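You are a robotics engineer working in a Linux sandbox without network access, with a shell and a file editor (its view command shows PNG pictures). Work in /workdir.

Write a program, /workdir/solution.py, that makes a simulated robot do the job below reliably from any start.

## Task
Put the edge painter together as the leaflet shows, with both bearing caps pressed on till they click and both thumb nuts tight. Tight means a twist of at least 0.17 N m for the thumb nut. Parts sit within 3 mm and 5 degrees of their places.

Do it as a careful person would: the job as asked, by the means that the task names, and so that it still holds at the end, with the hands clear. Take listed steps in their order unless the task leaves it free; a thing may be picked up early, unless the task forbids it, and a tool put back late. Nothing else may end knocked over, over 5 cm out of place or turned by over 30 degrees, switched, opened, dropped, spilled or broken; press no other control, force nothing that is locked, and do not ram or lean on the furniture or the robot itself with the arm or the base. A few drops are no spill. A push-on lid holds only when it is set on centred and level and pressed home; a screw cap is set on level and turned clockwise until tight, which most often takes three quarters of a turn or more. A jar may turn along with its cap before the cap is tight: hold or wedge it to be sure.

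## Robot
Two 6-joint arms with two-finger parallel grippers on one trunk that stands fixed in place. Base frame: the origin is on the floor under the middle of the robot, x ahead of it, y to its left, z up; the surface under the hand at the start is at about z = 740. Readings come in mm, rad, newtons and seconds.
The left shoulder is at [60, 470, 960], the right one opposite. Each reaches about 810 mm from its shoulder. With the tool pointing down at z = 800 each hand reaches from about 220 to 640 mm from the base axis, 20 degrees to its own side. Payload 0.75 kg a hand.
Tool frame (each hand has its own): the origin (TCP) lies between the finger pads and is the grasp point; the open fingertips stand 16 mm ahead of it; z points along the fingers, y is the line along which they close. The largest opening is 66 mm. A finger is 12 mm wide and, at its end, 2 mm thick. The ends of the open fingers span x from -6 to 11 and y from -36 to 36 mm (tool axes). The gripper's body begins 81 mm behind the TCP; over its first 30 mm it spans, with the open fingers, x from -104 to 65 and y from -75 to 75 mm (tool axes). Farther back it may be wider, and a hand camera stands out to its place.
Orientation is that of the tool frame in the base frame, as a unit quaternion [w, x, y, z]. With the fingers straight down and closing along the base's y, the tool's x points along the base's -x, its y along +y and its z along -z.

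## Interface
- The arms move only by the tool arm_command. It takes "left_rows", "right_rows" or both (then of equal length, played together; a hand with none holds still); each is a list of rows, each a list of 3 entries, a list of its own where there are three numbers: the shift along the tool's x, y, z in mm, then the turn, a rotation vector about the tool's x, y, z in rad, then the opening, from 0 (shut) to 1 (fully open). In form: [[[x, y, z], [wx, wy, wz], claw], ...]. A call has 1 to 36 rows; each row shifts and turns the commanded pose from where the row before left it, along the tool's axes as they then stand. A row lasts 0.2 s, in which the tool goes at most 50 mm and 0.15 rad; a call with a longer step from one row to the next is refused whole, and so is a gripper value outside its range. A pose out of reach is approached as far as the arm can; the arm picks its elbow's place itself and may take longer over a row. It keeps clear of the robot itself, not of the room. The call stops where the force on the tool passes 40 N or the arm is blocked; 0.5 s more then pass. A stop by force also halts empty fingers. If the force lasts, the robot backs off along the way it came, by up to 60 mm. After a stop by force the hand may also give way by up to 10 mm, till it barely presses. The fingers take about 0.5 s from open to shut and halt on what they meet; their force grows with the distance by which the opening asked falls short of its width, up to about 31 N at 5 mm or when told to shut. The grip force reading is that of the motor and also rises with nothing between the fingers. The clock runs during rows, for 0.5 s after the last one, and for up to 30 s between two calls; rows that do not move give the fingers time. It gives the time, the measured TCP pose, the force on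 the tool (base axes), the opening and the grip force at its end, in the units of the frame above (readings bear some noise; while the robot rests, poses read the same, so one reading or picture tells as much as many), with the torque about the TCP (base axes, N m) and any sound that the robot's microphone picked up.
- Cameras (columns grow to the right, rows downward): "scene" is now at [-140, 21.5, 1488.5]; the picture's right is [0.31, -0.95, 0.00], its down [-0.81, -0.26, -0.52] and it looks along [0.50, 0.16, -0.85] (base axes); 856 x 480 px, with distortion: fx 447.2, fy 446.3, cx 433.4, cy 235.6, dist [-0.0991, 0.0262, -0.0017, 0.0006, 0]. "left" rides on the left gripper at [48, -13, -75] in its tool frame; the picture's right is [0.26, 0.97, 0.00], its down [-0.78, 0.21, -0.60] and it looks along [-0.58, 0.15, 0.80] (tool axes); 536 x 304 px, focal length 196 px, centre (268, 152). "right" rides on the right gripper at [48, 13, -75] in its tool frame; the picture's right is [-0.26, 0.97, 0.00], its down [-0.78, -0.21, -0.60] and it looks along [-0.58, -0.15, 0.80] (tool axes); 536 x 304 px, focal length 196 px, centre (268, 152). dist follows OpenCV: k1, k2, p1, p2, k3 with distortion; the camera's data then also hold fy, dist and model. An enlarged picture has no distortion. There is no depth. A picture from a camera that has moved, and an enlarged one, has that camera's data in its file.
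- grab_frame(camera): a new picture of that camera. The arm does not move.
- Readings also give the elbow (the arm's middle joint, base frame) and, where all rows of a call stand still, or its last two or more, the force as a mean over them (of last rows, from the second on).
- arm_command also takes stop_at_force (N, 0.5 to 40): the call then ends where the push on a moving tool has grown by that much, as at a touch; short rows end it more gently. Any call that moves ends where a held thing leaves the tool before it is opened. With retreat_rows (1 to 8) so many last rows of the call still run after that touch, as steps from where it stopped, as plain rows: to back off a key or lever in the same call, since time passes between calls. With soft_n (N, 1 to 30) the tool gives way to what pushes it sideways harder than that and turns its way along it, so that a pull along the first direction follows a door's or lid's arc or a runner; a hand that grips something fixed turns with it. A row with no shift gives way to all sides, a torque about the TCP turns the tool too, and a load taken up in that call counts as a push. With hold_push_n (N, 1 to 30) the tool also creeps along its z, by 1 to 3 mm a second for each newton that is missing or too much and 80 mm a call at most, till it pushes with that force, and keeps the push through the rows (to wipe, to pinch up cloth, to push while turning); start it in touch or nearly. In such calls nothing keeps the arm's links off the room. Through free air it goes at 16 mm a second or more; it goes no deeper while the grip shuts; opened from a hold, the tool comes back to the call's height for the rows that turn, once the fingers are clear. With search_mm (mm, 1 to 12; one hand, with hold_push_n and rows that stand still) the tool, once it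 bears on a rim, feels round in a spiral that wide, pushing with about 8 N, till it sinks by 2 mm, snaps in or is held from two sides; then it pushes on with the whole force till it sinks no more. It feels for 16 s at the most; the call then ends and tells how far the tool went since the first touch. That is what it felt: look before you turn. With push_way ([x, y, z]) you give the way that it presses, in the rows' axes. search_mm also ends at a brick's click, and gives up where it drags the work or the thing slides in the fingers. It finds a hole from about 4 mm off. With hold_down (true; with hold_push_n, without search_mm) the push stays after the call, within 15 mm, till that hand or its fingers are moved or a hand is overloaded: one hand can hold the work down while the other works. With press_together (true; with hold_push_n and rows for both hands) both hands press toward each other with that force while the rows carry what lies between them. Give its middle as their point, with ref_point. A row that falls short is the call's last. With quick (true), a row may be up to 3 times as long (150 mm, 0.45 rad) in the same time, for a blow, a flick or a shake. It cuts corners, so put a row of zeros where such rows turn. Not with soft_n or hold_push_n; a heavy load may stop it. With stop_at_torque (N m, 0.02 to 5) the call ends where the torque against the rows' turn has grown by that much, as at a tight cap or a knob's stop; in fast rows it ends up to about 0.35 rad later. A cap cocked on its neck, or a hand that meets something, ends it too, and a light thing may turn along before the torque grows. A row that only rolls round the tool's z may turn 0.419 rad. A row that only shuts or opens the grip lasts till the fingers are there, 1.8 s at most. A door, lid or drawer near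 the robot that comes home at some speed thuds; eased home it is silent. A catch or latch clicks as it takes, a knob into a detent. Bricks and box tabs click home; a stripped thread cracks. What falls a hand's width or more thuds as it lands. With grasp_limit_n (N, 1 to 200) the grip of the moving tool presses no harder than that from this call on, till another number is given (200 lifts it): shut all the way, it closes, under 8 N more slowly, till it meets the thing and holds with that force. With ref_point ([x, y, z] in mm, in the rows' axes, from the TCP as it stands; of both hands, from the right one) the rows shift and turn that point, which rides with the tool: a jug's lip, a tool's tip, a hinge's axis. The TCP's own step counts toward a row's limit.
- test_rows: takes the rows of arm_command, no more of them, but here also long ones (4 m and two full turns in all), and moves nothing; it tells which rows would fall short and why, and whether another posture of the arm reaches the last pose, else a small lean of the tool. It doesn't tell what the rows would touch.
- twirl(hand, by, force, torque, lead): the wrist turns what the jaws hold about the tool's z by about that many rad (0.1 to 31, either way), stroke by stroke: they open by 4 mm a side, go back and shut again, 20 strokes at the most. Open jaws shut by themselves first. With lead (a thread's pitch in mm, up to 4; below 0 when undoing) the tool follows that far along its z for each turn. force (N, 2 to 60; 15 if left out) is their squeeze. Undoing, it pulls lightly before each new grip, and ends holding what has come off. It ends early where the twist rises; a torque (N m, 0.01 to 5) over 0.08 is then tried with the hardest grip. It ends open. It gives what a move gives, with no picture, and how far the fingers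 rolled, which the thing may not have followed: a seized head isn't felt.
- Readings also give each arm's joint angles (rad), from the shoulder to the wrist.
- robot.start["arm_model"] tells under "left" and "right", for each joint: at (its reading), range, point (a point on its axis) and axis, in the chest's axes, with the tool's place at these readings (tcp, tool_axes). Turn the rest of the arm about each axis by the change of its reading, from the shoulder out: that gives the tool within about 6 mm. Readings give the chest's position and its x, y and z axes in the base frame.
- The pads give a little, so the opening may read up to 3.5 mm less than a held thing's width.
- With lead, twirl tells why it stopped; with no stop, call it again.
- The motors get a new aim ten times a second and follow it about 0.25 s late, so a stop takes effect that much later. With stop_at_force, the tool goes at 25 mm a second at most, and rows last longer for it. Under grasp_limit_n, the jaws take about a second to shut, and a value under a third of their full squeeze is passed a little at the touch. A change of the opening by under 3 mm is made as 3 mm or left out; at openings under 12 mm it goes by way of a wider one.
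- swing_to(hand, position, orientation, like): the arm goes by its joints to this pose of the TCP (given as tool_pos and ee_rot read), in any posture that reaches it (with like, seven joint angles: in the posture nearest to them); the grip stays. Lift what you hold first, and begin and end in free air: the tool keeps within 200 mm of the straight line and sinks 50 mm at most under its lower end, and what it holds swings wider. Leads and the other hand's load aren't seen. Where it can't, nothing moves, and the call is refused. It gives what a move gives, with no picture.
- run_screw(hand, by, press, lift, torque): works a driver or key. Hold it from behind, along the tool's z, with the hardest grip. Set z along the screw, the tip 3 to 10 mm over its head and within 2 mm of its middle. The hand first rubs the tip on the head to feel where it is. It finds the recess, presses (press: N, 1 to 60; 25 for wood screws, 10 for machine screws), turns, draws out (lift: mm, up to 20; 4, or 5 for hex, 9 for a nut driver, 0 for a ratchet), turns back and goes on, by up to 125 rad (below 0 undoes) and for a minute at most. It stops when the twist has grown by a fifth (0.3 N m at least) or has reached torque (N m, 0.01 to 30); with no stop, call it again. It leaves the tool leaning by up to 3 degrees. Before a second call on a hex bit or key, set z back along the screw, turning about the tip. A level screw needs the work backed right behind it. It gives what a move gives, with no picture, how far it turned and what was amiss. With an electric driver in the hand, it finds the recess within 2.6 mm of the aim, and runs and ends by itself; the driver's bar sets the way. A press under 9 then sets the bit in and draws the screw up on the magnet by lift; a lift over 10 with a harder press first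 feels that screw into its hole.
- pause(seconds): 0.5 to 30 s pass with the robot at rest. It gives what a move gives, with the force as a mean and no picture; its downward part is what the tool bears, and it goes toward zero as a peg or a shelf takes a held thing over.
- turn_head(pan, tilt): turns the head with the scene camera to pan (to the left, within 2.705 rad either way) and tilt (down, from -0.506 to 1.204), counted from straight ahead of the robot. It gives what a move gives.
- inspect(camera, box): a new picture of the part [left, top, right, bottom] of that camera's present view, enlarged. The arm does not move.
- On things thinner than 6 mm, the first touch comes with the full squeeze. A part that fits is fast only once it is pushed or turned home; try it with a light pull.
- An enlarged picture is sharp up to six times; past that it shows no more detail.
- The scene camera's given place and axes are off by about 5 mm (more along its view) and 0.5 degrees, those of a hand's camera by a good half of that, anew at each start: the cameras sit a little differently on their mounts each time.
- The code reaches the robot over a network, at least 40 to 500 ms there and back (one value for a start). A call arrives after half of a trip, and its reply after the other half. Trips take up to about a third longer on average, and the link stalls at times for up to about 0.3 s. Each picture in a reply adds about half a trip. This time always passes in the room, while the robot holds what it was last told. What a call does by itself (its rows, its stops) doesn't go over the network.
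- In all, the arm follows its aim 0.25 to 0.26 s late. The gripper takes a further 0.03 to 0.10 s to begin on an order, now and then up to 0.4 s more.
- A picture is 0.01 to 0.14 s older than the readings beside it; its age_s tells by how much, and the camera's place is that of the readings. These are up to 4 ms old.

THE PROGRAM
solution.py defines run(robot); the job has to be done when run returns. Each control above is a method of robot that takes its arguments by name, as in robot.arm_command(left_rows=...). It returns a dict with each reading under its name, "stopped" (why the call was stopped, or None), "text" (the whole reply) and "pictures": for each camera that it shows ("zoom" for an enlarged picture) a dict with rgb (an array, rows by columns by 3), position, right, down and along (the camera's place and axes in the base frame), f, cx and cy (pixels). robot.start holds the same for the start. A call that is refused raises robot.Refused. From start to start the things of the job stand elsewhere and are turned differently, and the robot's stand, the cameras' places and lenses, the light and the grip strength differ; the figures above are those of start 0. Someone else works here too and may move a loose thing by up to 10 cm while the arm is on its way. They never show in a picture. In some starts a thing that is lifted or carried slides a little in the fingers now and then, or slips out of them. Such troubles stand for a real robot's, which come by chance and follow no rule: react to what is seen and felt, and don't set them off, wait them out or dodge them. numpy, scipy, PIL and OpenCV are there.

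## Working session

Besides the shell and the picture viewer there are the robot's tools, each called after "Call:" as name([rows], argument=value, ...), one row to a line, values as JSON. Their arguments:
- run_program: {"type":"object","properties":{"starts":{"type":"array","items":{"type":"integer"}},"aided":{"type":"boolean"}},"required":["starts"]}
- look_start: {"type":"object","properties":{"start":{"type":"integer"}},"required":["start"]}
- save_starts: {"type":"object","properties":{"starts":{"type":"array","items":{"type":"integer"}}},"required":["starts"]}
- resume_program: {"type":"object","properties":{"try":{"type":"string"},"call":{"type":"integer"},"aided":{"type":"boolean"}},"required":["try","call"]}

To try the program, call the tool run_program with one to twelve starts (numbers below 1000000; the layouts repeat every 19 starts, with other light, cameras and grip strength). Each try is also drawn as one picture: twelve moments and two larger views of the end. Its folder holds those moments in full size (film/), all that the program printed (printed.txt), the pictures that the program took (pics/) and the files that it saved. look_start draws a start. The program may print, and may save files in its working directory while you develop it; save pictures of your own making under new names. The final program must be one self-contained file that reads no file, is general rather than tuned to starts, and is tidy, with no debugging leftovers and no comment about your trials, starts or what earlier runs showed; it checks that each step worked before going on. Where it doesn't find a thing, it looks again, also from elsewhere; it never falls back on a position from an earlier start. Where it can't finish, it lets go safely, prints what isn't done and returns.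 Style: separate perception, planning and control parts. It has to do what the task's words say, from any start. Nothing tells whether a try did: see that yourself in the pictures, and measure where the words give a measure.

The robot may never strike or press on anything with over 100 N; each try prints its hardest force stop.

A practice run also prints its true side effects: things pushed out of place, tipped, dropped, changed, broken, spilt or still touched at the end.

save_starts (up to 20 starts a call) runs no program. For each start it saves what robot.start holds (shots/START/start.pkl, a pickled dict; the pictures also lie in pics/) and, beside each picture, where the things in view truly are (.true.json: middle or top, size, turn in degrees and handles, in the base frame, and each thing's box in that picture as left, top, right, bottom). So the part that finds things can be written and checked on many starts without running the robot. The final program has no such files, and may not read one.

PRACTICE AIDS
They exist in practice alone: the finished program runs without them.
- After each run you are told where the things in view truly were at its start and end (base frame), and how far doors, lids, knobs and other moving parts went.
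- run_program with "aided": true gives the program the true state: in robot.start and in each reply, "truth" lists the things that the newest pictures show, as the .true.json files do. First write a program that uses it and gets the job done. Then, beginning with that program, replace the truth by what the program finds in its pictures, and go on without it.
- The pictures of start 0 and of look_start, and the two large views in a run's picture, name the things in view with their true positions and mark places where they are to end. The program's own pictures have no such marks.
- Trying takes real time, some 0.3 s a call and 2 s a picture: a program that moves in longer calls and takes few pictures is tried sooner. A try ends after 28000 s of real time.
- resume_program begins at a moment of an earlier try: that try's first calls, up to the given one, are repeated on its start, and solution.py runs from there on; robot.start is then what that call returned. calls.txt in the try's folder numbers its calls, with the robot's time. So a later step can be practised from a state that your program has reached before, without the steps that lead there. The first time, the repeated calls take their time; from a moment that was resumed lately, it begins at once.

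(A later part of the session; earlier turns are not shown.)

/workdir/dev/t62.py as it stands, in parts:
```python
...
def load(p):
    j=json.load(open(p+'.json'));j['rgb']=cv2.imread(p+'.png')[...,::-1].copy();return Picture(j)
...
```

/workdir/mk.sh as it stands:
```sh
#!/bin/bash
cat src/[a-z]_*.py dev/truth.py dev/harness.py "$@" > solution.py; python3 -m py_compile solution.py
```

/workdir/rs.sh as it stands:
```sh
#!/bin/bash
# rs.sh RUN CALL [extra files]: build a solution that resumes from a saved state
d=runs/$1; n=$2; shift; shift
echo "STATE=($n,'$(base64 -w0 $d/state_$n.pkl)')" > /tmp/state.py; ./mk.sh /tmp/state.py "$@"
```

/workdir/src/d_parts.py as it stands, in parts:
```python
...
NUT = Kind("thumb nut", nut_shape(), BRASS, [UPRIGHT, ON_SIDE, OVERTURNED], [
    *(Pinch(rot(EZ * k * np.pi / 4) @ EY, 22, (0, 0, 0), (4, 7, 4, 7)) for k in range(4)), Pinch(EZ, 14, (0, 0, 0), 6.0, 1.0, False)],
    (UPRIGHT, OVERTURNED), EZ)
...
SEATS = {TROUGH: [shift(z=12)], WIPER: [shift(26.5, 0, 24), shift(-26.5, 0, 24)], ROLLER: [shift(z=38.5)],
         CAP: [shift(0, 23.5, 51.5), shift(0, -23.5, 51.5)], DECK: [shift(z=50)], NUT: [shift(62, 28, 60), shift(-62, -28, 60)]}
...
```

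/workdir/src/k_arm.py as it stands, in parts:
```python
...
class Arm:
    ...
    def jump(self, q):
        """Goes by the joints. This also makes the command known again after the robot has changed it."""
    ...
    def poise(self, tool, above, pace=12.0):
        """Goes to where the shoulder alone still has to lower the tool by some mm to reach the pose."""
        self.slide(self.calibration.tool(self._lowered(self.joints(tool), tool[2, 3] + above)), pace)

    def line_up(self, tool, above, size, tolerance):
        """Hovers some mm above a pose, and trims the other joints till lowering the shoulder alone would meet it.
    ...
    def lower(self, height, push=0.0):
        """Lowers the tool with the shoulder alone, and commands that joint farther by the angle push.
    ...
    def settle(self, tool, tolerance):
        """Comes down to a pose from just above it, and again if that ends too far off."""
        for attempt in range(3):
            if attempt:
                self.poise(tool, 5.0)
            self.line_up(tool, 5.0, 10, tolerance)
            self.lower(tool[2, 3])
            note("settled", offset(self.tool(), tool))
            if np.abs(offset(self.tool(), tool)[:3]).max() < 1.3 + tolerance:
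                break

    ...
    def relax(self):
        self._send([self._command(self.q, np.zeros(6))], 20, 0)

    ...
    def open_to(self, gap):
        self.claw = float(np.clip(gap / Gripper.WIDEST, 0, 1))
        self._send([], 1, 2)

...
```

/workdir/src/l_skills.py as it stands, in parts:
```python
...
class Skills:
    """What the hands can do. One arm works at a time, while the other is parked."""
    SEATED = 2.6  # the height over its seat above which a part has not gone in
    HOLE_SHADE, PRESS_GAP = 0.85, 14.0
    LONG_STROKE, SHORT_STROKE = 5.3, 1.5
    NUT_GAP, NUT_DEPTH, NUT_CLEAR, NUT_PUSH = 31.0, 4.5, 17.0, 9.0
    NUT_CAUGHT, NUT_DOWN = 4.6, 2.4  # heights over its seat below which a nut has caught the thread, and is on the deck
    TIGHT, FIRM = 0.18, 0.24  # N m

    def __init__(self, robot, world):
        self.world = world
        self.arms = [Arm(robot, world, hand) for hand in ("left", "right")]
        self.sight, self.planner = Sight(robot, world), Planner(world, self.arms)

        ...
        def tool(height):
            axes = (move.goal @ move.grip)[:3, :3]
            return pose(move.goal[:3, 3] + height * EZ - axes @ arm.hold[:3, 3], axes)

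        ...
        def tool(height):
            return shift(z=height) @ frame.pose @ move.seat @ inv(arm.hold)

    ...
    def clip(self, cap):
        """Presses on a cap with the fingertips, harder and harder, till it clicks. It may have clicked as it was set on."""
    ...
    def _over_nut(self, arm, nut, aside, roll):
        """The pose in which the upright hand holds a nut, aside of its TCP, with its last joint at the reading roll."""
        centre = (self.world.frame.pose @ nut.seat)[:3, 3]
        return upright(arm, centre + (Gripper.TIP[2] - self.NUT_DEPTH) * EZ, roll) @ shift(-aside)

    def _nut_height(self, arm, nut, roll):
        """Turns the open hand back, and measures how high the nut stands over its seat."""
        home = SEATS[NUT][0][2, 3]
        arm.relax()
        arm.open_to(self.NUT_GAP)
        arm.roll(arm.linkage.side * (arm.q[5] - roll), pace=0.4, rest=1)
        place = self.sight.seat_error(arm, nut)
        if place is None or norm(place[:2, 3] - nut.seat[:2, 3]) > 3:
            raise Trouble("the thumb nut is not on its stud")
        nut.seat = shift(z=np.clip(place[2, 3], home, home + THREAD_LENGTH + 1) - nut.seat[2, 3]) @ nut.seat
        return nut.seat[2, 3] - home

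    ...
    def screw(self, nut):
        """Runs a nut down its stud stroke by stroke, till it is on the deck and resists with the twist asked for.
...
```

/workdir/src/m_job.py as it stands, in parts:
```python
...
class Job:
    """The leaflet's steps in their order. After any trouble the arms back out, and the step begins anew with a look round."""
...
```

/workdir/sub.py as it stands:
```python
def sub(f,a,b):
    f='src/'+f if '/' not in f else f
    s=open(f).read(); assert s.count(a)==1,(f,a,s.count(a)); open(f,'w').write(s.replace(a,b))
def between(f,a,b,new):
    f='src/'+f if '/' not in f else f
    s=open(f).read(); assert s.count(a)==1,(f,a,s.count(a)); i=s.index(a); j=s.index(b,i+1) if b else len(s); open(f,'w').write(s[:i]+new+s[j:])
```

View /workdir/v/a.png

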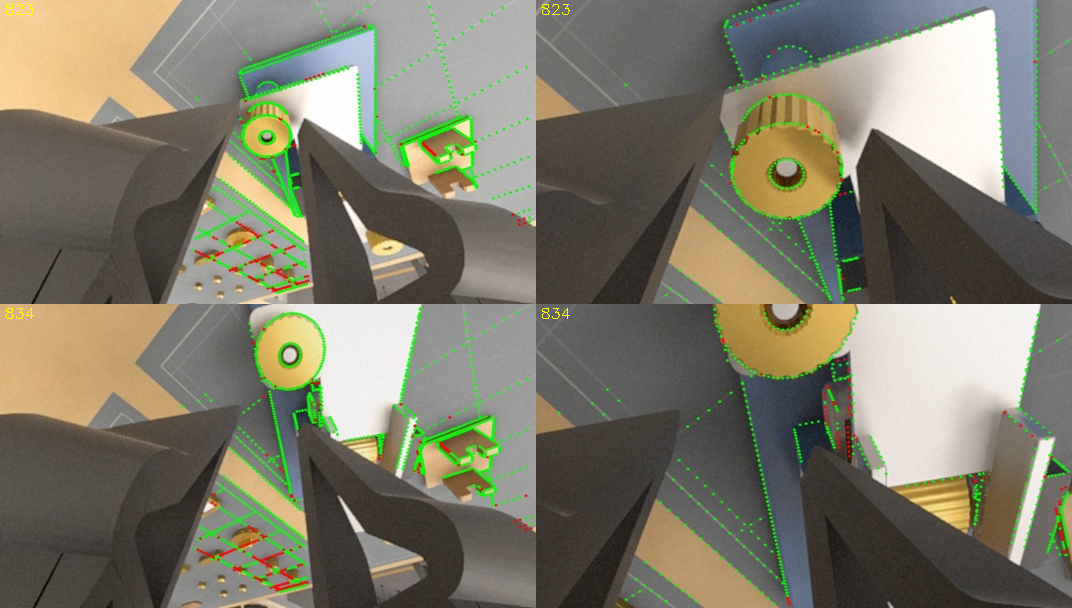

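```bash
cd /workdir && python3 - <<'EOF'
from sub import *
sub('l_skills.py','31.0, 4.5, 17.0, 9.0','31.0, 3.0, 16.0, 9.0')
sub('l_skills.py','''        """Turns the open hand back, and measures how high the nut stands over its seat."""
        home = SEATS[NUT][0][2, 3]
        arm.relax()
        arm.open_to(self.NUT_GAP)
''','''        """Turns the open hand back, clear of the deck, and measures how high the nut stands over its seat."""
        home = SEATS[NUT][0][2, 3]
        arm.relax()
        arm.open_to(self.NUT_GAP)
        if arm.tool()[2, 3] < self._over_nut(arm, nut, 0.0, roll)[2, 3] - 2:
            arm.poise(arm.tool(), 5.0)
''')
sub('k_arm.py','''        for attempt in range(3):
            if attempt:
                self.poise(tool, 5.0)
            self.line_up(tool, 5.0, 10, tolerance)
            self.lower(tool[2, 3])
''','''        overshoot = 0.0
        for attempt in range(3):
            if attempt:
                self.poise(tool, 5.0)
            self.line_up(tool, 5.0, 10, tolerance)
            overshoot = np.clip(-self.lower(tool[2, 3] + overshoot), 0, 3)
''')
EOF
cat > dev/x49.py <<'EOF'
def main(robot):
    job=Job(robot)
    for a in job.skills.arms: a.jump(a.q)
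    nut=[n for n in job.world.nuts if n.seat is not None and not n.done][0]
    try: job.skills.screw(nut)
    except Trouble as t: print('T',t)
EOF
./rs.sh 050_start182 754 dev/x49.py
```

```text
(no output)
```

Call:
resume_program(try="050_start182", call=754, aided=true)

```text
start 182: the program ran to its end; ended at 1316 s after 131 calls; force stops 0; side effects: none; picture: runs/051_start182/film.png
truly, at the start (base frame, mm): edge painter frame middle [550.0, 158.0, 772.0], turned -81.0 degrees; paint trough middle [573.0, 302.0, 751.0], turned 65.0 degrees; paint roller middle [432.0, 162.0, 764.0], turned -96.0 degrees; paint wiper middle [559.0, 25.0, 751.0], turned 176.0 degrees; guide deck middle [401.0, -48.0, 748.0], turned 4.0 degrees; bearing cap middle [415.0, 84.0, 745.0], turned -115.0 degrees; bearing cap middle [334.0, 251.0, 745.0], turned -141.0 degrees; thumb nut middle [493.0, -177.0, 747.0], turned -160.0 degrees; thumb nut middle [333.0, -130.0, 747.0], turned 44.0 degrees; knurled handle nut middle [370.0, 410.0, 748.0], turned -90.0 degrees; knurled handle nut middle [315.0, 410.0, 748.0], turned -90.0 degrees; oval turn lock middle [445.0, 395.0, 749.0], turned -90.0 degrees; rivet cap middle [370.0, 471.0, 745.0], turned -90.0 degrees; roller cradle middle [432.0, 162.0, 754.0], turned -96.0 degrees; rivet cap middle [315.0, 471.0, 745.0], turned -90.0 degrees; strap keeper middle [435.0, 475.0, 744.0], turned -90.0 degrees
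truly, at the end (base frame, mm): edge painter frame middle [506.0, 241.0, 772.0], turned -20.0 degrees; paint trough middle [505.0, 241.0, 763.0], turned 160.0 degrees; paint roller middle [506.0, 241.0, 779.0], turned -20.0 degrees; guide deck middle [506.0, 240.0, 798.0], turned -20.0 degrees; bearing cap middle [498.0, 218.0, 793.0], turned 160.0 degrees; bearing cap middle [514.0, 263.0, 792.0], turned 160.0 degrees; thumb nut middle [573.0, 246.0, 800.0], turned -69.0 degrees; thumb nut middle [438.0, 235.0, 800.0], turned 154.0 degrees; name card frame middle [530.0, 400.0, 744.0], turned -90.0 degrees; roller cradle middle [433.0, 162.0, 754.0], turned -96.0 degrees; oval turn lock middle [445.0, 395.0, 749.0], turned -90.0 degrees; ring tab middle [547.0, 489.0, 758.0], turned 0.0 degrees; knurled handle nut middle [370.0, 410.0, 748.0], turned -90.0 degrees; strap keeper middle [435.0, 475.0, 744.0], turned -90.0 degrees; tab rest middle [545.0, 520.0, 747.0], turned -90.0 degrees; edge painter leaflet middle [724.0, -6.0, 873.0], turned -88.0 degrees
calls 885 clock 1316 real 107
```

```bash
cd /workdir && grep "at nut\|stroke\|firmed\|yaw\|settled" runs/051_start182/notes.txt | cut -c1-130; for r in runs/046_start* runs/050_start*; do grep -h "at nut" $r/notes.txt; done | python3 -c "
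import sys,re,numpy as np
A=np.array([[float(x) for x in re.findall(r'-?\d+\.\d+',l)] for l in sys.stdin])
print(len(A));
for p in (0,1,10,50,90,99,100): print(p,np.percentile(A[:,2],p),np.percentile(A[:,9],p),np.percentile(np.hypot(A[:,7],A[:,8]),p))
"
```

```text
768 at nut [1.1 -0.9 0.4 | -0.2 -0.1 0.4] 6.91 [-1.6 1.7 19.3 | 0.1 0.3 0.6]
769   yaw ([507.0, 236.0], -23.0, [342.0, 173.0])
771 stroke 5.30 False -2.63 20.20
778 at nut [0.5 -0.3 -0.3 | 0.4 0.2 0.4] 5.06 [1.9 -0.9 2.3 | 0.3 -0.0 -0.4]
779   yaw ([507.0, 236.0], -23.0, [42.0, 173.0])
781 stroke 5.30 False -2.63 20.40
787 at nut [-0.2 -0.4 -1.6 | 0.3 0.1 -0.2] 4.33 [-0.6 -0.2 -1.9 | 0.4 0.2 -0.2]
788   yaw ([507.0, 236.0], -23.0, [102.0, 173.0])
789 stroke 5.30 False -2.65 20.40
796 at nut [0.2 -0.5 -1.1 | 0.6 0.5 -0.2] 3.72 [-0.3 -0.9 -1.3 | 0.8 0.5 -0.5]
797   yaw ([507.0, 236.0], -23.0, [161.0, 174.0])
798 stroke 5.30 False -2.65 20.40
808 settled [-2.1 0.3 -2.1 | 0.3 0.3 -0.8]
809 at nut [-1.2 -0.3 -1.1 | 0.2 0.2 -1.2] 2.82 [1.1 -1.1 1.8 | 1.1 0.4 -0.7]
810   yaw ([507.0, 237.0], -22.0, [220.0, 173.0])
811 stroke 5.30 False -2.66 20.40
819 at nut [0.4 -0.0 -0.5 | 0.5 0.1 -0.7] 2.12 [0.4 -1.2 0.6 | 0.5 0.0 -0.6]
820   yaw ([506.0, 238.0], -21.0, [278.0, 173.0])
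821 stroke 5.30 False -2.65 20.40
830 at nut [0.7 -1.2 1.8 | 0.6 0.4 -0.3] 1.23 [0.2 -1.8 2.7 | 0.9 0.4 -1.0]
831   yaw ([506.0, 239.0], -21.0, [338.0, 174.0])
832 stroke 4.58 False -1.92 20.40
841 at nut [0.3 -0.7 -1.1 | 0.2 0.3 -0.8] 0.56 [3.2 -3.1 4.3 | 0.9 0.8 -0.6]
842   yaw ([506.0, 240.0], -20.0, [79.0, 173.0])
843 stroke 1.50 False 1.14 20.70
852 at nut [1.1 -0.2 0.4 | -0.0 0.1 -0.2] 0.00 [4.2 -0.1 -0.2 | 0.7 0.7 -0.2]
853   yaw ([506.0, 240.0], -20.0, [352.0, 174.0])
855 stroke 1.50 True 2.00 20.70
862 at nut [-0.2 0.1 -0.9 | 0.4 0.6 1.0] 0.00 [1.8 1.7 -0.6 | 0.4 0.4 0.1]
863   yaw ([506.0, 241.0], -20.0, [317.0, 174.0])
865 stroke 1.50 True 2.61 20.40
878 settled [0.6 -0.2 -1.4 | 0.0 0.0 0.6]
879 at nut [0.5 0.1 -1.7 | 0.1 0.0 0.9] 0.00 [2.3 2.0 4.1 | 0.3 -0.3 0.3]
880   yaw ([506.0, 241.0], -20.0, [312.0, 174.0])
882 firmed True 2.59 20.40
885   final yaw ([506.0, 241.0], -20.0, [311.0, 174.0])
571
0 -4.7 -5.0 0.1
1 -2.8299999999999996 -2.84 0.38816653826391967
10 -1.6 -0.8 1.0816653826391969
50 0.2 1.5 2.5
90 2.0 5.9 5.0039984012787215
99 3.829999999999995 26.189999999999987 6.777171807728383
100 6.3 29.4 33.655460181076116
```

```bash
cd /workdir && ./mk.sh && cp -r src old/src_052
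```

```text
(no output)
```

Call:
run_program(starts=[153,154,155,156,157,158,159,160,161,201], aided=true)

```text
start 153: the program ran to its end; ended at 1409 s after 808 calls; force stops 0; side effects: none; picture: runs/052_start153/film.png
truly, at the start (base frame, mm): edge painter frame middle [400.0, 95.0, 772.0], turned 173.0 degrees; paint trough middle [498.0, 245.0, 751.0], turned 34.0 degrees; paint roller middle [402.0, 231.0, 764.0], turned -66.0 degrees; paint wiper middle [227.0, 136.0, 751.0], turned -139.0 degrees; guide deck middle [427.0, -96.0, 748.0], turned 54.0 degrees; bearing cap middle [495.0, 179.0, 745.0], turned -14.0 degrees; bearing cap middle [413.0, 336.0, 745.0], turned -74.0 degrees; thumb nut middle [296.0, 241.0, 747.0], turned -138.0 degrees; thumb nut middle [246.0, -114.0, 747.0], turned 77.0 degrees; roller cradle middle [402.0, 231.0, 754.0], turned -66.0 degrees; oval turn lock middle [395.0, 445.0, 749.0], turned -90.0 degrees; name card frame middle [480.0, 450.0, 744.0], turned -90.0 degrees; knurled handle nut middle [320.0, 460.0, 748.0], turned -90.0 degrees; case lid middle [390.0, -300.0, 767.0], turned 0.0 degrees; knurled handle nut middle [265.0, 460.0, 748.0], turned -90.0 degrees; edge painter leaflet middle [666.0, 52.0, 873.0], turned -89.0 degrees
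truly, at the end (base frame, mm): edge painter frame middle [397.0, 100.0, 772.0], turned 170.0 degrees; paint trough middle [396.0, 100.0, 763.0], turned 169.0 degrees; paint roller middle [396.0, 100.0, 779.0], turned -10.0 degrees; paint wiper middle [371.0, 105.0, 775.0], turned -11.0 degrees; guide deck middle [396.0, 100.0, 798.0], turned -10.0 degrees; bearing cap middle [401.0, 123.0, 792.0], turned 170.0 degrees; bearing cap middle [393.0, 76.0, 792.0], turned 170.0 degrees; thumb nut middle [331.0, 83.0, 800.0], turned -37.0 degrees; thumb nut middle [463.0, 116.0, 800.0], turned -167.0 degrees; long divider middle [336.0, -540.0, 762.0], turned -90.0 degrees; short divider middle [304.0, -540.0, 762.0], turned -90.0 degrees; knurled handle nut middle [320.0, 460.0, 748.0], turned -90.0 degrees; short divider middle [272.0, -540.0, 762.0], turned -90.0 degrees; knurled handle nut middle [265.0, 460.0, 748.0], turned -90.0 degrees; rivet cap middle [320.0, 521.0, 745.0], turned -90.0 degrees; short divider middle [240.0, -540.0, 762.0], turned -90.0 degrees
Trouble: the bearing cap is not where it was
The edge painter is put together.
calls 808 clock 1409 real 855

start 154: the program ran to its end; ended at 1268 s after 924 calls; force stops 0; side effects: none; picture: runs/052_start154/film.png
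truly, at the start (base frame, mm): edge painter frame middle [452.0, 70.0, 772.0], turned -166.0 degrees; paint trough middle [615.0, 10.0, 751.0], turned 76.0 degrees; paint roller middle [481.0, 184.0, 764.0], turned -108.0 degrees; paint wiper middle [388.0, -25.0, 751.0], turned 41.0 degrees; guide deck middle [538.0, -220.0, 748.0], turned 74.0 degrees; bearing cap middle [648.0, 116.0, 745.0], turned -170.0 degrees; bearing cap middle [495.0, -51.0, 745.0], turned 68.0 degrees; thumb nut middle [428.0, -109.0, 747.0], turned -104.0 degrees; thumb nut middle [445.0, -182.0, 747.0], turned -18.0 degrees; roller cradle middle [481.0, 183.0, 754.0], turned -108.0 degrees; knurled handle nut middle [365.0, 360.0, 748.0], turned -90.0 degrees; knurled handle nut middle [420.0, 360.0, 748.0], turned -90.0 degrees; oval turn lock middle [495.0, 345.0, 749.0], turned -90.0 degrees; case lid middle [490.0, -400.0, 767.0], turned 0.0 degrees; rivet cap middle [365.0, 421.0, 745.0], turned -90.0 degrees; rivet cap middle [420.0, 421.0, 745.0], turned -90.0 degrees
truly, at the end (base frame, mm): edge painter frame middle [427.0, 75.0, 772.0], turned -163.0 degrees; paint trough middle [427.0, 75.0, 763.0], turned -163.0 degrees; paint roller middle [427.0, 75.0, 779.0], turned -163.0 degrees; guide deck middle [427.0, 75.0, 798.0], turned 17.0 degrees; bearing cap middle [433.0, 52.0, 792.0], turned -163.0 degrees; bearing cap middle [420.0, 97.0, 792.0], turned -163.0 degrees; thumb nut middle [478.0, 120.0, 800.0], turned -136.0 degrees; thumb nut middle [375.0, 30.0, 800.0], turned -49.0 degrees; rivet cap middle [365.0, 473.0, 745.0], turned -90.0 degrees; rivet cap middle [365.0, 421.0, 745.0], turned -90.0 degrees; rivet cap middle [365.0, 525.0, 745.0], turned -90.0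 degrees; rivet cap middle [420.0, 473.0, 745.0], turned -90.0 degrees; knurled handle nut middle [365.0, 360.0, 748.0], turned -90.0 degrees; rivet cap middle [420.0, 421.0, 745.0], turned -90.0 degrees; rivet cap middle [420.0, 525.0, 745.0], turned -90.0 degrees; knurled handle nut middle [420.0, 360.0, 748.0], turned -90.0 degrees
The edge painter is put together.
calls 924 clock 1268 real 836

start 155: the program ran to its end; ended at 1444 s after 845 calls; force stops 0; side effects: none; picture: runs/052_start155/film.png
truly, at the start (base frame, mm): edge painter frame middle [418.0, 94.0, 772.0], turned -165.0 degrees; paint trough middle [498.0, 235.0, 751.0], turned 116.0 degrees; paint roller middle [284.0, 235.0, 764.0], turned -89.0 degrees; paint wiper middle [269.0, -97.0, 751.0], turned -131.0 degrees; guide deck middle [432.0, -176.0, 748.0], turned 70.0 degrees; bearing cap middle [287.0, 91.0, 745.0], turned 80.0 degrees; bearing cap middle [342.0, -210.0, 745.0], turned 84.0 degrees; thumb nut middle [456.0, -53.0, 747.0], turned -125.0 degrees; thumb nut middle [323.0, -73.0, 747.0], turned -2.0 degrees; roller cradle middle [284.0, 235.0, 754.0], turned -89.0 degrees; oval turn lock middle [395.0, 395.0, 749.0], turned -90.0 degrees; knurled handle nut middle [320.0, 410.0, 748.0], turned -90.0 degrees; name card frame middle [480.0, 400.0, 744.0], turned -90.0 degrees; edge painter leaflet middle [682.0, 53.0, 873.0], turned -100.0 degrees; case lid middle [390.0, -350.0, 767.0], turned 0.0 degrees; knurled handle nut middle [265.0, 410.0, 748.0], turned -90.0 degrees
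truly, at the end (base frame, mm): edge painter frame middle [421.0, 92.0, 772.0], turned -165.0 degrees; paint trough middle [421.0, 92.0, 763.0], turned 14.0 degrees; paint roller middle [421.0, 91.0, 779.0], turned -165.0 degrees; guide deck middle [421.0, 92.0, 798.0], turned 15.0 degrees; bearing cap middle [427.0, 69.0, 792.0], turned 15.0 degrees; bearing cap middle [415.0, 115.0, 792.0], turned -165.0 degrees; thumb nut middle [368.0, 49.0, 800.0], turned -138.0 degrees; thumb nut middle [474.0, 135.0, 800.0], turned -76.0 degrees; rivet cap middle [320.0, 471.0, 745.0], turned -90.0 degrees; knurled handle nut middle [320.0, 410.0, 748.0], turned -90.0 degrees; strap keeper middle [385.0, 475.0, 744.0], turned -90.0 degrees; rivet cap middle [320.0, 523.0, 745.0], turned -90.0 degrees; long divider middle [336.0, -590.0, 762.0], turned -90.0 degrees; short divider middle [304.0, -590.0, 762.0], turned -90.0 degrees; rivet cap middle [265.0, 471.0, 745.0], turned -90.0 degrees; knurled handle nut middle [265.0, 410.0, 748.0], turned -90.0 degrees
Trouble: the roller slipped out of the fingers
Trouble: the bearing cap slipped out of the fingers
Trouble: the bearing cap slipped out of the fingers
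The edge painter is put together.
calls 845 clock 1444 real 872

start 156: the program ran to its end; ended at 1006 s after 766 calls; force stops 0; side effects: none; picture: runs/052_start156/film.png
truly, at the start (base frame, mm): edge painter frame middle [360.0, -153.0, 772.0], turned 175.0 degrees; paint trough middle [458.0, -35.0, 751.0], turned -133.0 degrees; paint roller middle [294.0, 78.0, 764.0], turned -66.0 degrees; paint wiper middle [335.0, -252.0, 751.0], turned -17.0 degrees; guide deck middle [514.0, -294.0, 748.0], turned 85.0 degrees; bearing cap middle [224.0, -65.0, 745.0], turned -116.0 degrees; bearing cap middle [411.0, 59.0, 745.0], turned 17.0 degrees; thumb nut middle [526.0, -165.0, 747.0], turned 116.0 degrees; thumb nut middle [485.0, 61.0, 747.0], turned 37.0 degrees; roller cradle middle [294.0, 77.0, 754.0], turned -66.0 degrees; oval turn lock middle [395.0, 245.0, 749.0], turned -90.0 degrees; knurled handle nut middle [320.0, 260.0, 748.0], turned -90.0 degrees; knurled handle nut middle [265.0, 260.0, 748.0], turned -90.0 degrees; name card frame middle [480.0, 250.0, 744.0], turned -90.0 degrees; rivet cap middle [320.0, 321.0, 745.0], turned -90.0 degrees; strap keeper middle [385.0, 325.0, 744.0], turned -90.0 degrees
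truly, at the end (base frame, mm): edge painter frame middle [359.0, -161.0, 772.0], turned 177.0 degrees; paint trough middle [358.0, -161.0, 763.0], turned -3.0 degrees; paint roller middle [359.0, -161.0, 779.0], turned -3.0 degrees; paint wiper middle [332.0, -159.0, 775.0], turned -3.0 degrees; guide deck middle [359.0, -160.0, 798.0], turned 177.0 degrees; bearing cap middle [360.0, -137.0, 793.0], turned -3.0 degrees; bearing cap middle [358.0, -184.0, 792.0], turned -2.0 degrees; thumb nut middle [422.0, -136.0, 800.0], turned -148.0 degrees; thumb nut middle [295.0, -186.0, 800.0], turned -165.0 degrees; case lid middle [390.0, -500.0, 767.0], turned 0.0 degrees; rivet cap middle [320.0, 425.0, 745.0], turned -90.0 degrees; rivet cap middle [265.0, 425.0, 745.0], turned -90.0 degrees; strap keeper middle [385.0, 405.0, 744.0], turned -90.0 degrees; rivet cap middle [320.0, 373.0, 745.0], turned -90.0 degrees; rivet cap middle [265.0, 373.0, 745.0], turned -90.0 degrees; rolled handle middle [250.0, 620.0, 765.0], turned -90.0 degrees
The edge painter is put together.
calls 766 clock 1006 real 707

start 157: the program ran to its end; ended at 1218 s after 558 calls; force stops 0; side effects: edge cap1 is still touched; picture: runs/052_start157/film.png
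truly, at the start (base frame, mm): edge painter frame middle [420.0, 11.0, 772.0], turned -170.0 degrees; paint trough middle [315.0, 189.0, 751.0], turned -17.0 degrees; paint roller middle [445.0, 188.0, 764.0], turned -104.0 degrees; paint wiper middle [540.0, 154.0, 751.0], turned 135.0 degrees; guide deck middle [394.0, -147.0, 748.0], turned -152.0 degrees; bearing cap middle [247.0, 142.0, 745.0], turned -113.0 degrees; bearing cap middle [548.0, -71.0, 745.0], turned -169.0 degrees; thumb nut middle [374.0, 95.0, 747.0], turned -84.0 degrees; thumb nut middle [259.0, 58.0, 747.0], turned 8.0 degrees; roller cradle middle [444.0, 187.0, 754.0], turned -104.0 degrees; oval turn lock middle [395.0, 345.0, 749.0], turned -90.0 degrees; knurled handle nut middle [320.0, 360.0, 748.0], turned -90.0 degrees; knurled handle nut middle [265.0, 360.0, 748.0], turned -90.0 degrees; name card frame middle [480.0, 350.0, 744.0], turned -90.0 degrees; edge painter leaflet middle [677.0, 85.0, 873.0], turned -90.0 degrees; rivet cap middle [320.0, 421.0, 745.0], turned -90.0 degrees
truly, at the end (base frame, mm): edge painter frame middle [357.0, 0.0, 772.0], turned -168.0 degrees; paint trough middle [358.0, 0.0, 763.0], turned -169.0 degrees; paint roller middle [357.0, 0.0, 779.0], turned 11.0 degrees; paint wiper middle [384.0, 5.0, 775.0], turned 11.0 degrees; guide deck middle [394.0, -147.0, 748.0], turned -152.0 degrees; bearing cap middle [247.0, 142.0, 745.0], turned -113.0 degrees; thumb nut middle [374.0, 95.0, 747.0], turned -84.0 degrees; thumb nut middle [259.0, 58.0, 747.0], turned 8.0 degrees; case lid middle [390.0, -400.0, 767.0], turned 0.0 degrees; rivet cap middle [320.0, 473.0, 745.0], turned -90.0 degrees; rivet cap middle [320.0, 421.0, 745.0],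 turned -90.0 degrees; rivet cap middle [320.0, 525.0, 745.0], turned -90.0 degrees; strap keeper middle [385.0, 505.0, 744.0], turned -90.0 degrees; rivet cap middle [265.0, 473.0, 745.0], turned -90.0 degrees; strap keeper middle [385.0, 425.0, 744.0], turned -90.0 degrees; rivet cap middle [265.0, 421.0, 745.0], turned -90.0 degrees
Trouble: the bearing cap slipped out of the fingers
Trouble: the bearing cap is not where it was
Trouble: there is no way to move the bearing cap
Trouble: there is no way to move the bearing cap
Trouble: the bearing cap is not where it was
Trouble: there is no way to move the bearing cap
Trouble: there is no way to move the bearing cap
Trouble: the bearing cap is not where it was
Trouble: there is no way to move the bearing cap
Trouble: there is no way to move the bearing cap
Trouble: the fingers missed the bearing cap
Trouble: the fingers missed the bearing cap
Trouble: the fingers missed the bearing cap
Trouble: the bearing cap is not where it was
Trouble: the fingers missed the bearing cap
Trouble: the fingers missed the bearing cap
Trouble: the bearing cap is not where it was
Trouble: the bearing cap is not where it was
Trouble: the bearing cap is not where it was
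Trouble: the bearing cap is not where it was
Giving up: too much went wrong with the bearing cap
Not done: bearing cap, bearing cap, deck, thumb nut, thumb nut
calls 558 clock 1218 real 1122

start 158: the program ran to its end; ended at 1021 s after 771 calls; force stops 0; side effects: none; picture: runs/052_start158/film.png
truly, at the start (base frame, mm): edge painter frame middle [433.0, 16.0, 772.0], turned 91.0 degrees; paint trough middle [544.0, 237.0, 751.0], turned -132.0 degrees; paint roller middle [407.0, 181.0, 764.0], turned -98.0 degrees; paint wiper middle [514.0, 166.0, 751.0], turned 123.0 degrees; guide deck middle [360.0, -209.0, 748.0], turned 105.0 degrees; bearing cap middle [261.0, -119.0, 745.0], turned -143.0 degrees; bearing cap middle [546.0, -6.0, 745.0], turned -11.0 degrees; thumb nut middle [478.0, -128.0, 747.0], turned 90.0 degrees; thumb nut middle [226.0, -43.0, 747.0], turned 121.0 degrees; roller cradle middle [407.0, 181.0, 754.0], turned -98.0 degrees; oval turn lock middle [395.0, 345.0, 749.0], turned -90.0 degrees; name card frame middle [480.0, 350.0, 744.0], turned -90.0 degrees; knurled handle nut middle [320.0, 360.0, 748.0], turned -90.0 degrees; knurled handle nut middle [265.0, 360.0, 748.0], turned -90.0 degrees; strap keeper middle [385.0, 425.0, 744.0], turned -90.0 degrees; case lid middle [390.0, -400.0, 767.0], turned 0.0 degrees
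truly, at the end (base frame, mm): edge painter frame middle [333.0, 10.0, 772.0], turned 91.0 degrees; paint trough middle [333.0, 10.0, 763.0], turned -89.0 degrees; paint roller middle [333.0, 10.0, 779.0], turned 92.0 degrees; paint wiper middle [332.0, 37.0, 775.0], turned 91.0 degrees; guide deck middle [333.0, 10.0, 798.0], turned -89.0 degrees; bearing cap middle [309.0, 9.0, 792.0], turned 92.0 degrees; bearing cap middle [356.0, 10.0, 793.0], turned 91.0 degrees; thumb nut middle [362.0, -51.0, 800.0], turned 125.0 degrees; thumb nut middle [304.0, 71.0, 800.0], turned -155.0 degrees; case lid middle [390.0, -400.0, 767.0], turned 0.0 degrees; rivet cap middle [320.0, 473.0, 745.0], turned -90.0 degrees; rivet cap middle [320.0, 421.0, 745.0], turned -90.0 degrees; rivet cap middle [320.0, 525.0, 745.0], turned -90.0 degrees; strap keeper middle [385.0, 505.0, 744.0], turned -90.0 degrees; rivet cap middle [265.0, 473.0, 745.0], turned -90.0 degrees; strap keeper middle [385.0, 425.0, 744.0], turned -90.0 degrees
The edge painter is put together.
calls 771 clock 1021 real 707

start 159: the program ran to its end; ended at 1219 s after 931 calls; force stops 0; side effects: none; picture: runs/052_start159/film.png
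truly, at the start (base frame, mm): edge painter frame middle [379.0, 19.0, 772.0], turned 56.0 degrees; paint trough middle [407.0, 226.0, 751.0], turned 134.0 degrees; paint roller middle [295.0, 156.0, 764.0], turned -85.0 degrees; paint wiper middle [489.0, 166.0, 751.0], turned -18.0 degrees; guide deck middle [440.0, -233.0, 748.0], turned 102.0 degrees; bearing cap middle [527.0, -47.0, 745.0], turned 76.0 degrees; bearing cap middle [490.0, -95.0, 745.0], turned -155.0 degrees; thumb nut middle [355.0, -293.0, 747.0], turned 134.0 degrees; thumb nut middle [289.0, -124.0, 747.0], turned -167.0 degrees; roller cradle middle [295.0, 155.0, 754.0], turned -85.0 degrees; oval turn lock middle [395.0, 345.0, 749.0], turned -90.0 degrees; knurled handle nut middle [320.0, 360.0, 748.0], turned -90.0 degrees; case lid middle [390.0, -400.0, 767.0], turned 0.0 degrees; knurled handle nut middle [265.0, 360.0, 748.0], turned -90.0 degrees; name card frame middle [480.0, 350.0, 744.0], turned -90.0 degrees; rivet cap middle [320.0, 421.0, 745.0], turned -90.0 degrees
truly, at the end (base frame, mm): edge painter frame middle [344.0, 13.0, 772.0], turned 56.0 degrees; paint trough middle [344.0, 13.0, 763.0], turned 56.0 degrees; paint roller middle [344.0, 13.0, 779.0], turned 56.0 degrees; guide deck middle [344.0, 12.0, 798.0], turned 56.0 degrees; bearing cap middle [363.0, 0.0, 793.0], turned 57.0 degrees; bearing cap middle [324.0, 26.0, 792.0], turned 56.0 degrees; thumb nut middle [332.0, -54.0, 800.0], turned 122.0 degrees; thumb nut middle [355.0, 80.0, 800.0], turned -116.0 degrees; case lid middle [390.0, -400.0, 767.0], turned 0.0 degrees; rivet cap middle [320.0, 473.0, 745.0], turned -90.0 degrees; rivet cap middle [320.0, 421.0, 745.0], turned -90.0 degrees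; rivet cap middle [320.0, 525.0, 745.0], turned -90.0 degrees; strap keeper middle [385.0, 505.0, 744.0], turned -90.0 degrees; rivet cap middle [265.0, 473.0, 745.0], turned -90.0 degrees; strap keeper middle [385.0, 425.0, 744.0], turned -90.0 degrees; rivet cap middle [265.0, 421.0, 745.0], turned -90.0 degrees
Trouble: the bearing cap is not where it was
Trouble: the arm can't reach a pose
Trouble: the bearing cap slipped out of the fingers
Trouble: the bearing cap slipped out of the fingers
The edge painter is put together.
calls 931 clock 1219 real 816

start 160: the program ran to its end; ended at 1142 s after 860 calls; force stops 0; side effects: none; picture: runs/052_start160/film.png
truly, at the start (base frame, mm): edge painter frame middle [405.0, 63.0, 772.0], turned -91.0 degrees; paint trough middle [509.0, -13.0, 751.0], turned -63.0 degrees; paint roller middle [288.0, 198.0, 764.0], turned -83.0 degrees; paint wiper middle [294.0, 82.0, 751.0], turned -66.0 degrees; guide deck middle [454.0, -170.0, 748.0], turned -60.0 degrees; bearing cap middle [390.0, 252.0, 745.0], turned -116.0 degrees; bearing cap middle [499.0, 230.0, 745.0], turned -40.0 degrees; thumb nut middle [232.0, 31.0, 747.0], turned 163.0 degrees; thumb nut middle [236.0, -206.0, 747.0], turned 51.0 degrees; roller cradle middle [288.0, 197.0, 754.0], turned -83.0 degrees; case lid middle [390.0, -350.0, 767.0], turned 0.0 degrees; knurled handle nut middle [320.0, 410.0, 748.0], turned -90.0 degrees; oval turn lock middle [395.0, 395.0, 749.0], turned -90.0 degrees; knurled handle nut middle [265.0, 410.0, 748.0], turned -90.0 degrees; name card frame middle [480.0, 400.0, 744.0], turned -90.0 degrees; edge painter leaflet middle [684.0, 82.0, 873.0], turned -88.0 degrees
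truly, at the end (base frame, mm): edge painter frame middle [390.0, 62.0, 772.0], turned -111.0 degrees; paint trough middle [391.0, 62.0, 763.0], turned -112.0 degrees; paint roller middle [390.0, 62.0, 779.0], turned 69.0 degrees; guide deck middle [390.0, 62.0, 798.0], turned -111.0 degrees; bearing cap middle [412.0, 53.0, 792.0], turned 69.0 degrees; bearing cap middle [369.0, 70.0, 792.0], turned -111.0 degrees; thumb nut middle [387.0, 130.0, 800.0], turned -97.0 degrees; thumb nut middle [394.0, -6.0, 800.0], turned 107.0 degrees; rivet cap middle [320.0, 471.0, 745.0], turned -90.0 degrees; knurled handle nut middle [320.0, 410.0, 748.0], turned -90.0 degrees; rivet cap middle [320.0, 523.0, 745.0], turned -90.0 degrees; strap keeper middle [385.0, 475.0, 744.0], turned -90.0 degrees; rivet cap middle [265.0, 471.0, 745.0], turned -90.0 degrees; long divider middle [336.0, -590.0, 762.0], turned -90.0 degrees; short divider middle [304.0, -590.0, 762.0], turned -90.0 degrees; case lid middle [390.0, -350.0, 767.0], turned 0.0 degrees
Trouble: the wiper is not where it was
The edge painter is put together.
calls 860 clock 1142 real 780

start 161: the program ran to its end; ended at 2507 s after 1386 calls; force stops 0; side effects: none; picture: runs/052_start161/film.png
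truly, at the start (base frame, mm): edge painter frame middle [530.0, 20.0, 772.0], turned -90.0 degrees; paint trough middle [611.0, 77.0, 751.0], turned -88.0 degrees; paint roller middle [560.0, 167.0, 764.0], turned -61.0 degrees; paint wiper middle [630.0, -89.0, 751.0], turned 17.0 degrees; guide deck middle [490.0, -169.0, 748.0], turned 96.0 degrees; bearing cap middle [343.0, -108.0, 745.0], turned 18.0 degrees; bearing cap middle [335.0, -200.0, 745.0], turned 106.0 degrees; thumb nut middle [354.0, -1.0, 747.0], turned 53.0 degrees; thumb nut middle [427.0, 73.0, 747.0], turned -30.0 degrees; case lid middle [490.0, -400.0, 767.0], turned 0.0 degrees; roller cradle middle [560.0, 167.0, 754.0], turned -61.0 degrees; knurled handle nut middle [365.0, 360.0, 748.0], turned -90.0 degrees; knurled handle nut middle [420.0, 360.0, 748.0], turned -90.0 degrees; oval turn lock middle [495.0, 345.0, 749.0], turned -90.0 degrees; rivet cap middle [365.0, 421.0, 745.0], turned -90.0 degrees; rivet cap middle [420.0, 421.0, 745.0], turned -90.0 degrees
truly, at the end (base frame, mm): edge painter frame middle [399.0, 109.0, 772.0], turned -152.0 degrees; paint trough middle [399.0, 109.0, 763.0], turned -152.0 degrees; paint roller middle [399.0, 110.0, 779.0], turned 27.0 degrees; paint wiper middle [376.0, 98.0, 775.0], turned -152.0 degrees; guide deck middle [398.0, 109.0, 798.0], turned 28.0 degrees; bearing cap middle [410.0, 88.0, 792.0], turned -151.0 degrees; bearing cap middle [388.0, 130.0, 793.0], turned 28.0 degrees; thumb nut middle [357.0, 55.0, 800.0], turned 11.0 degrees; thumb nut middle [441.0, 163.0, 800.0], turned -67.0 degrees; rivet cap middle [365.0, 473.0, 745.0], turned -90.0 degrees; rivet cap middle [365.0, 525.0, 745.0], turned -90.0 degrees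; rivet cap middle [365.0, 421.0, 745.0], turned -90.0 degrees; rivet cap middle [420.0, 473.0, 745.0], turned -90.0 degrees; rivet cap middle [420.0, 525.0, 745.0], turned -90.0 degrees; rivet cap middle [420.0, 421.0, 745.0], turned -90.0 degrees; knurled handle nut middle [365.0, 360.0, 748.0], turned -90.0 degrees
Trouble: the trough slipped out of the fingers
Trouble: the roller slipped out of the fingers
Trouble: the roller is not where it was
Trouble: the roller is nowhere to be seen
Trouble: the roller is not where it was
Trouble: the roller is nowhere to be seen
Trouble: the roller is not where it was
Trouble: the roller is not where it was
Trouble: the roller is nowhere to be seen
Trouble: the roller is nowhere to be seen
Trouble: the roller does not sit in its place
Trouble: the bearing cap is not where it was
The edge painter is put together.
calls 1386 clock 2507 real 1551

start 201: the program ran to its end; ended at 1268 s after 840 calls; force stops 0; side effects: none; picture: runs/052_start201/film.png
truly, at the start (base frame, mm): edge painter frame middle [550.0, 158.0, 772.0], turned -81.0 degrees; paint trough middle [573.0, 302.0, 751.0], turned 65.0 degrees; paint roller middle [432.0, 162.0, 764.0], turned -96.0 degrees; paint wiper middle [559.0, 25.0, 751.0], turned 176.0 degrees; guide deck middle [401.0, -48.0, 748.0], turned 4.0 degrees; bearing cap middle [415.0, 84.0, 745.0], turned -115.0 degrees; bearing cap middle [334.0, 251.0, 745.0], turned -141.0 degrees; thumb nut middle [493.0, -177.0, 747.0], turned -160.0 degrees; thumb nut middle [333.0, -130.0, 747.0], turned 44.0 degrees; oval turn lock middle [445.0, 395.0, 749.0], turned -90.0 degrees; knurled handle nut middle [370.0, 410.0, 748.0], turned -90.0 degrees; roller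 cradle middle [432.0, 162.0, 754.0], turned -96.0 degrees; knurled handle nut middle [315.0, 410.0, 748.0], turned -90.0 degrees; name card frame middle [530.0, 400.0, 744.0], turned -90.0 degrees; strap keeper middle [435.0, 475.0, 744.0], turned -90.0 degrees; rivet cap middle [370.0, 471.0, 745.0], turned -90.0 degrees
truly, at the end (base frame, mm): edge painter frame middle [509.0, 237.0, 772.0], turned -20.0 degrees; paint trough middle [509.0, 237.0, 763.0], turned 160.0 degrees; paint roller middle [509.0, 237.0, 779.0], turned -20.0 degrees; paint wiper middle [484.0, 247.0, 775.0], turned -20.0 degrees; guide deck middle [508.0, 237.0, 798.0], turned -20.0 degrees; bearing cap middle [501.0, 214.0, 792.0], turned 160.0 degrees; bearing cap middle [517.0, 259.0, 792.0], turned 160.0 degrees; thumb nut middle [577.0, 241.0, 800.0], turned -54.0 degrees; thumb nut middle [441.0, 232.0, 800.0], turned 151.0 degrees; rivet cap middle [315.0, 471.0, 745.0], turned -90.0 degrees; rivet cap middle [370.0, 471.0, 745.0], turned -90.0 degrees; rivet cap middle [315.0, 523.0, 745.0], turned -90.0 degrees; knurled handle nut middle [315.0, 410.0, 748.0], turned -90.0 degrees; rivet cap middle [370.0, 523.0, 745.0], turned -90.0 degrees; knurled handle nut middle [370.0, 410.0, 748.0], turned -90.0 degrees; short divider middle [322.0, -590.0, 762.0], turned -90.0 degrees
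Trouble: the deck slipped out of the fingers
The edge painter is put together.
calls 840 clock 1268 real 802
```

```bash
cd /workdir; n=$(grep -n -m1 "TROUBLE" runs/052_start157/notes.txt | cut -d: -f1); tail -n +$((n-12)) runs/052_start157/notes.txt | grep -v "lined up\|measured\|guess\|at seat\|STATE" | cut -c1-135 | head -60; python3 - <<'EOF'
import pickle
log=pickle.load(open('/workdir/runs/052_start157/log.pkl','rb'))
last=None
for n,name,k,r in log:
    if n>230 and r.get('truth'):
        c=[(t['centre'],t['yaw'],t['tilt']) for t in r['truth'] if t['name']=='bearing cap' and t['centre'][0]>260]
        if c!=last and c: print(n,c);last=c
EOF
```

```text
222 put down [0.5 0.2 -0.0 | -0.0 0.0 0.5]
222 MOVE bearing cap right w30 lean 37>52 skew 0 [ 281. -133.] -> [ 521. -193.] 
225 look right [0.1 0.6 0.1 | -0.0 -0.0 0.0] sup 0.84 n 755 fr78 de86 ca84 0.9s
228 look right [0.0 -0.1 -0.0 | -0.0 0.1 0.0] sup 0.83 n 602 fr76 de85 ca81 1.1s
231 settled [0.8 0.5 0.8 | -0.0 -0.5 0.7]
232   shut 29.00 24.70
234 look right [0.2 -0.1 -0.1 | 0.0 -0.0 0.0] sup 0.84 n 278 fr83 de85 1.4s
234 hold bearing cap [0.7 -0.1 0.4 | -0.2 0.5 0.3] 0.76 202
237 EXTRA swing_to None {'heard': 'thud'}
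237 TROUBLE the bearing cap slipped out of the fingers
244 survey misses bearing cap 0.07 197
244 found bearing cap [340.89  -1.29 759.98] [ 0.  1. -0.]
247 look left [0.2 -0.1 -0.5 | 0.0 0.0 -0.0] sup 0.77 n 3154 fr75 de81 nu84 ca77 ca80 2.3s
247 rest bearing cap 0.73 [0. 1. 0.]
247 holes [222.26 211.72 222.01 219.49] 0.58 1.01
250 look left [0.4 -0.2 0.1 | 0.0 0.1 -0.0] sup 0.75 n 3350 fr70 de82 nu82 nu83 ca52 1.4s
250 sought bearing cap [1.0 0.7 -0.0 | 0.0 0.0 -1.1] 0.53 0.58 18
250 TROUBLE the bearing cap is not where it was
257 found bearing cap False False
260 look left [0.2 0.1 -0.1 | -0.0 0.1 0.1] sup 0.81 n 2547 fr76 nu83 nu85 ca81 1.4s
260 found bearing cap False False
260 found bearing cap False False
263 look left [0.0 0.0 -0.4 | 0.0 0.0 -0.0] sup 0.79 n 4359 fr75 de83 nu84 nu84 ca80 2.7s
263 found bearing cap [ 394.45 -148.23  744.99] [ 0.  1. -0.]
268 look right [-0.2 -0.3 -0.4 | -0.0 -0.1 0.1] sup 0.78 n 2181 fr75 de82 ca54 2.0s
268 rest bearing cap 0 None
268 sought bearing cap [-0.0 -0.0 0.0 | -0.0 -0.0 0.1] 0.55 0.62 180
268 holes [154.66 145.98 143.75 154.9 ] 0.58 1.08
271 look right [-0.3 -0.3 0.2 | 0.1 0.0 -0.0] sup 0.77 n 3979 fr80 cr76 de83 nu83 nu80 ca59 ca81 1.6s
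271 holes [72.1  70.11 73.57 73.32] 0.57 0.98
271 TROUBLE there is no way to move the bearing cap
278 TROUBLE there is no way to move the bearing cap
280 found bearing cap False False
283 look left [-0.0 0.0 0.2 | -0.0 0.1 -0.0] sup 0.81 n 2578 fr77 nu83 nu85 ca82 0.9s
283 found bearing cap False False
283 found bearing cap False False
286 look left [0.1 -0.0 -0.4 | -0.1 -0.1 0.0] sup 0.78 n 5088 fr75 cr82 de83 nu81 nu84 ca75 1.1s
286 found bearing cap [340.26  -6.05 759.98] [ 0.  1. -0.]
289 look left [0.0 -0.3 -0.1 | 0.1 0.1 -0.0] sup 0.79 n 3312 fr75 de85 nu85 nu79 ca60 ca84 1.8s
289 rest bearing cap 0 None
289 sought bearing cap [-0.8 -0.2 0.0 | 0.0 -0.0 -4.4] 0.60 0.66 114
289 holes [200.95 185.78 200.88 191.47] 0.56 1.05
292 look left [0.2 0.1 -0.2 | -0.0 0.1 -0.0] sup 0.75 n 3305 fr73 cr80 de81 nu84 0.9s
292 TROUBLE the bearing cap is not where it was
300 found bearing cap False False
303 look left [0.1 -0.3 0.2 | -0.0 0.0 0.1] sup 0.80 n 3562 fr76 de84 nu85 nu85 ca80 1.0s
303 found bearing cap False False
303 found bearing cap [338.27  -5.45 760.98] [-0. -0.  1.]
306 look left [-0.1 -0.2 -0.1 | 0.1 0.0 -0.1] sup 0.78 n 3344 fr76 de80 nu79 ca65 ca84 1.2s
306 rest bearing cap 0.66 [0. 1. 0.]
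306 sought bearing cap [-0.0 0.0 0.0 | 175.8 38.8 -0.0] 0.70 0.81 126
306 holes [238.21 230.14 232.82 226.  ] 0.40 1.05
309 look left [-0.1 -0.1 0.1 | -0.0 0.0 0.0] sup 0.80 n 3580 fr75 cr84 de81 nu84 ca74 ca83 1.3s
309 TROUBLE there is no way to move the bearing cap
317 TROUBLE there is no way to move the bearing cap
319 found bearing cap False False
322 look left [-0.3 -0.2 0.1 | 0.0 0.1 -0.1] sup 0.81 n 3180 fr79 cr77 de84 nu82 nu85 ca86 1.1s
322 found bearing cap [176.13  66.45 745.93] [-0. -0.  1.]
325 look left [0.2 0.1 0.2 | -0.1 0.1 0.0] sup 0.76 n 1681 fr76 nu85 ca38 ca81 1.0s
325 rest bearing cap 0.37 [-0.  0.  1.]
231 [([281.0, -130.0, 745.0], 45.0, 90)]
232 [([280.0, -130.0, 745.0], 45.0, 91)]
235 [([280.0, -131.0, 779.0], 45.0, 91)]
```

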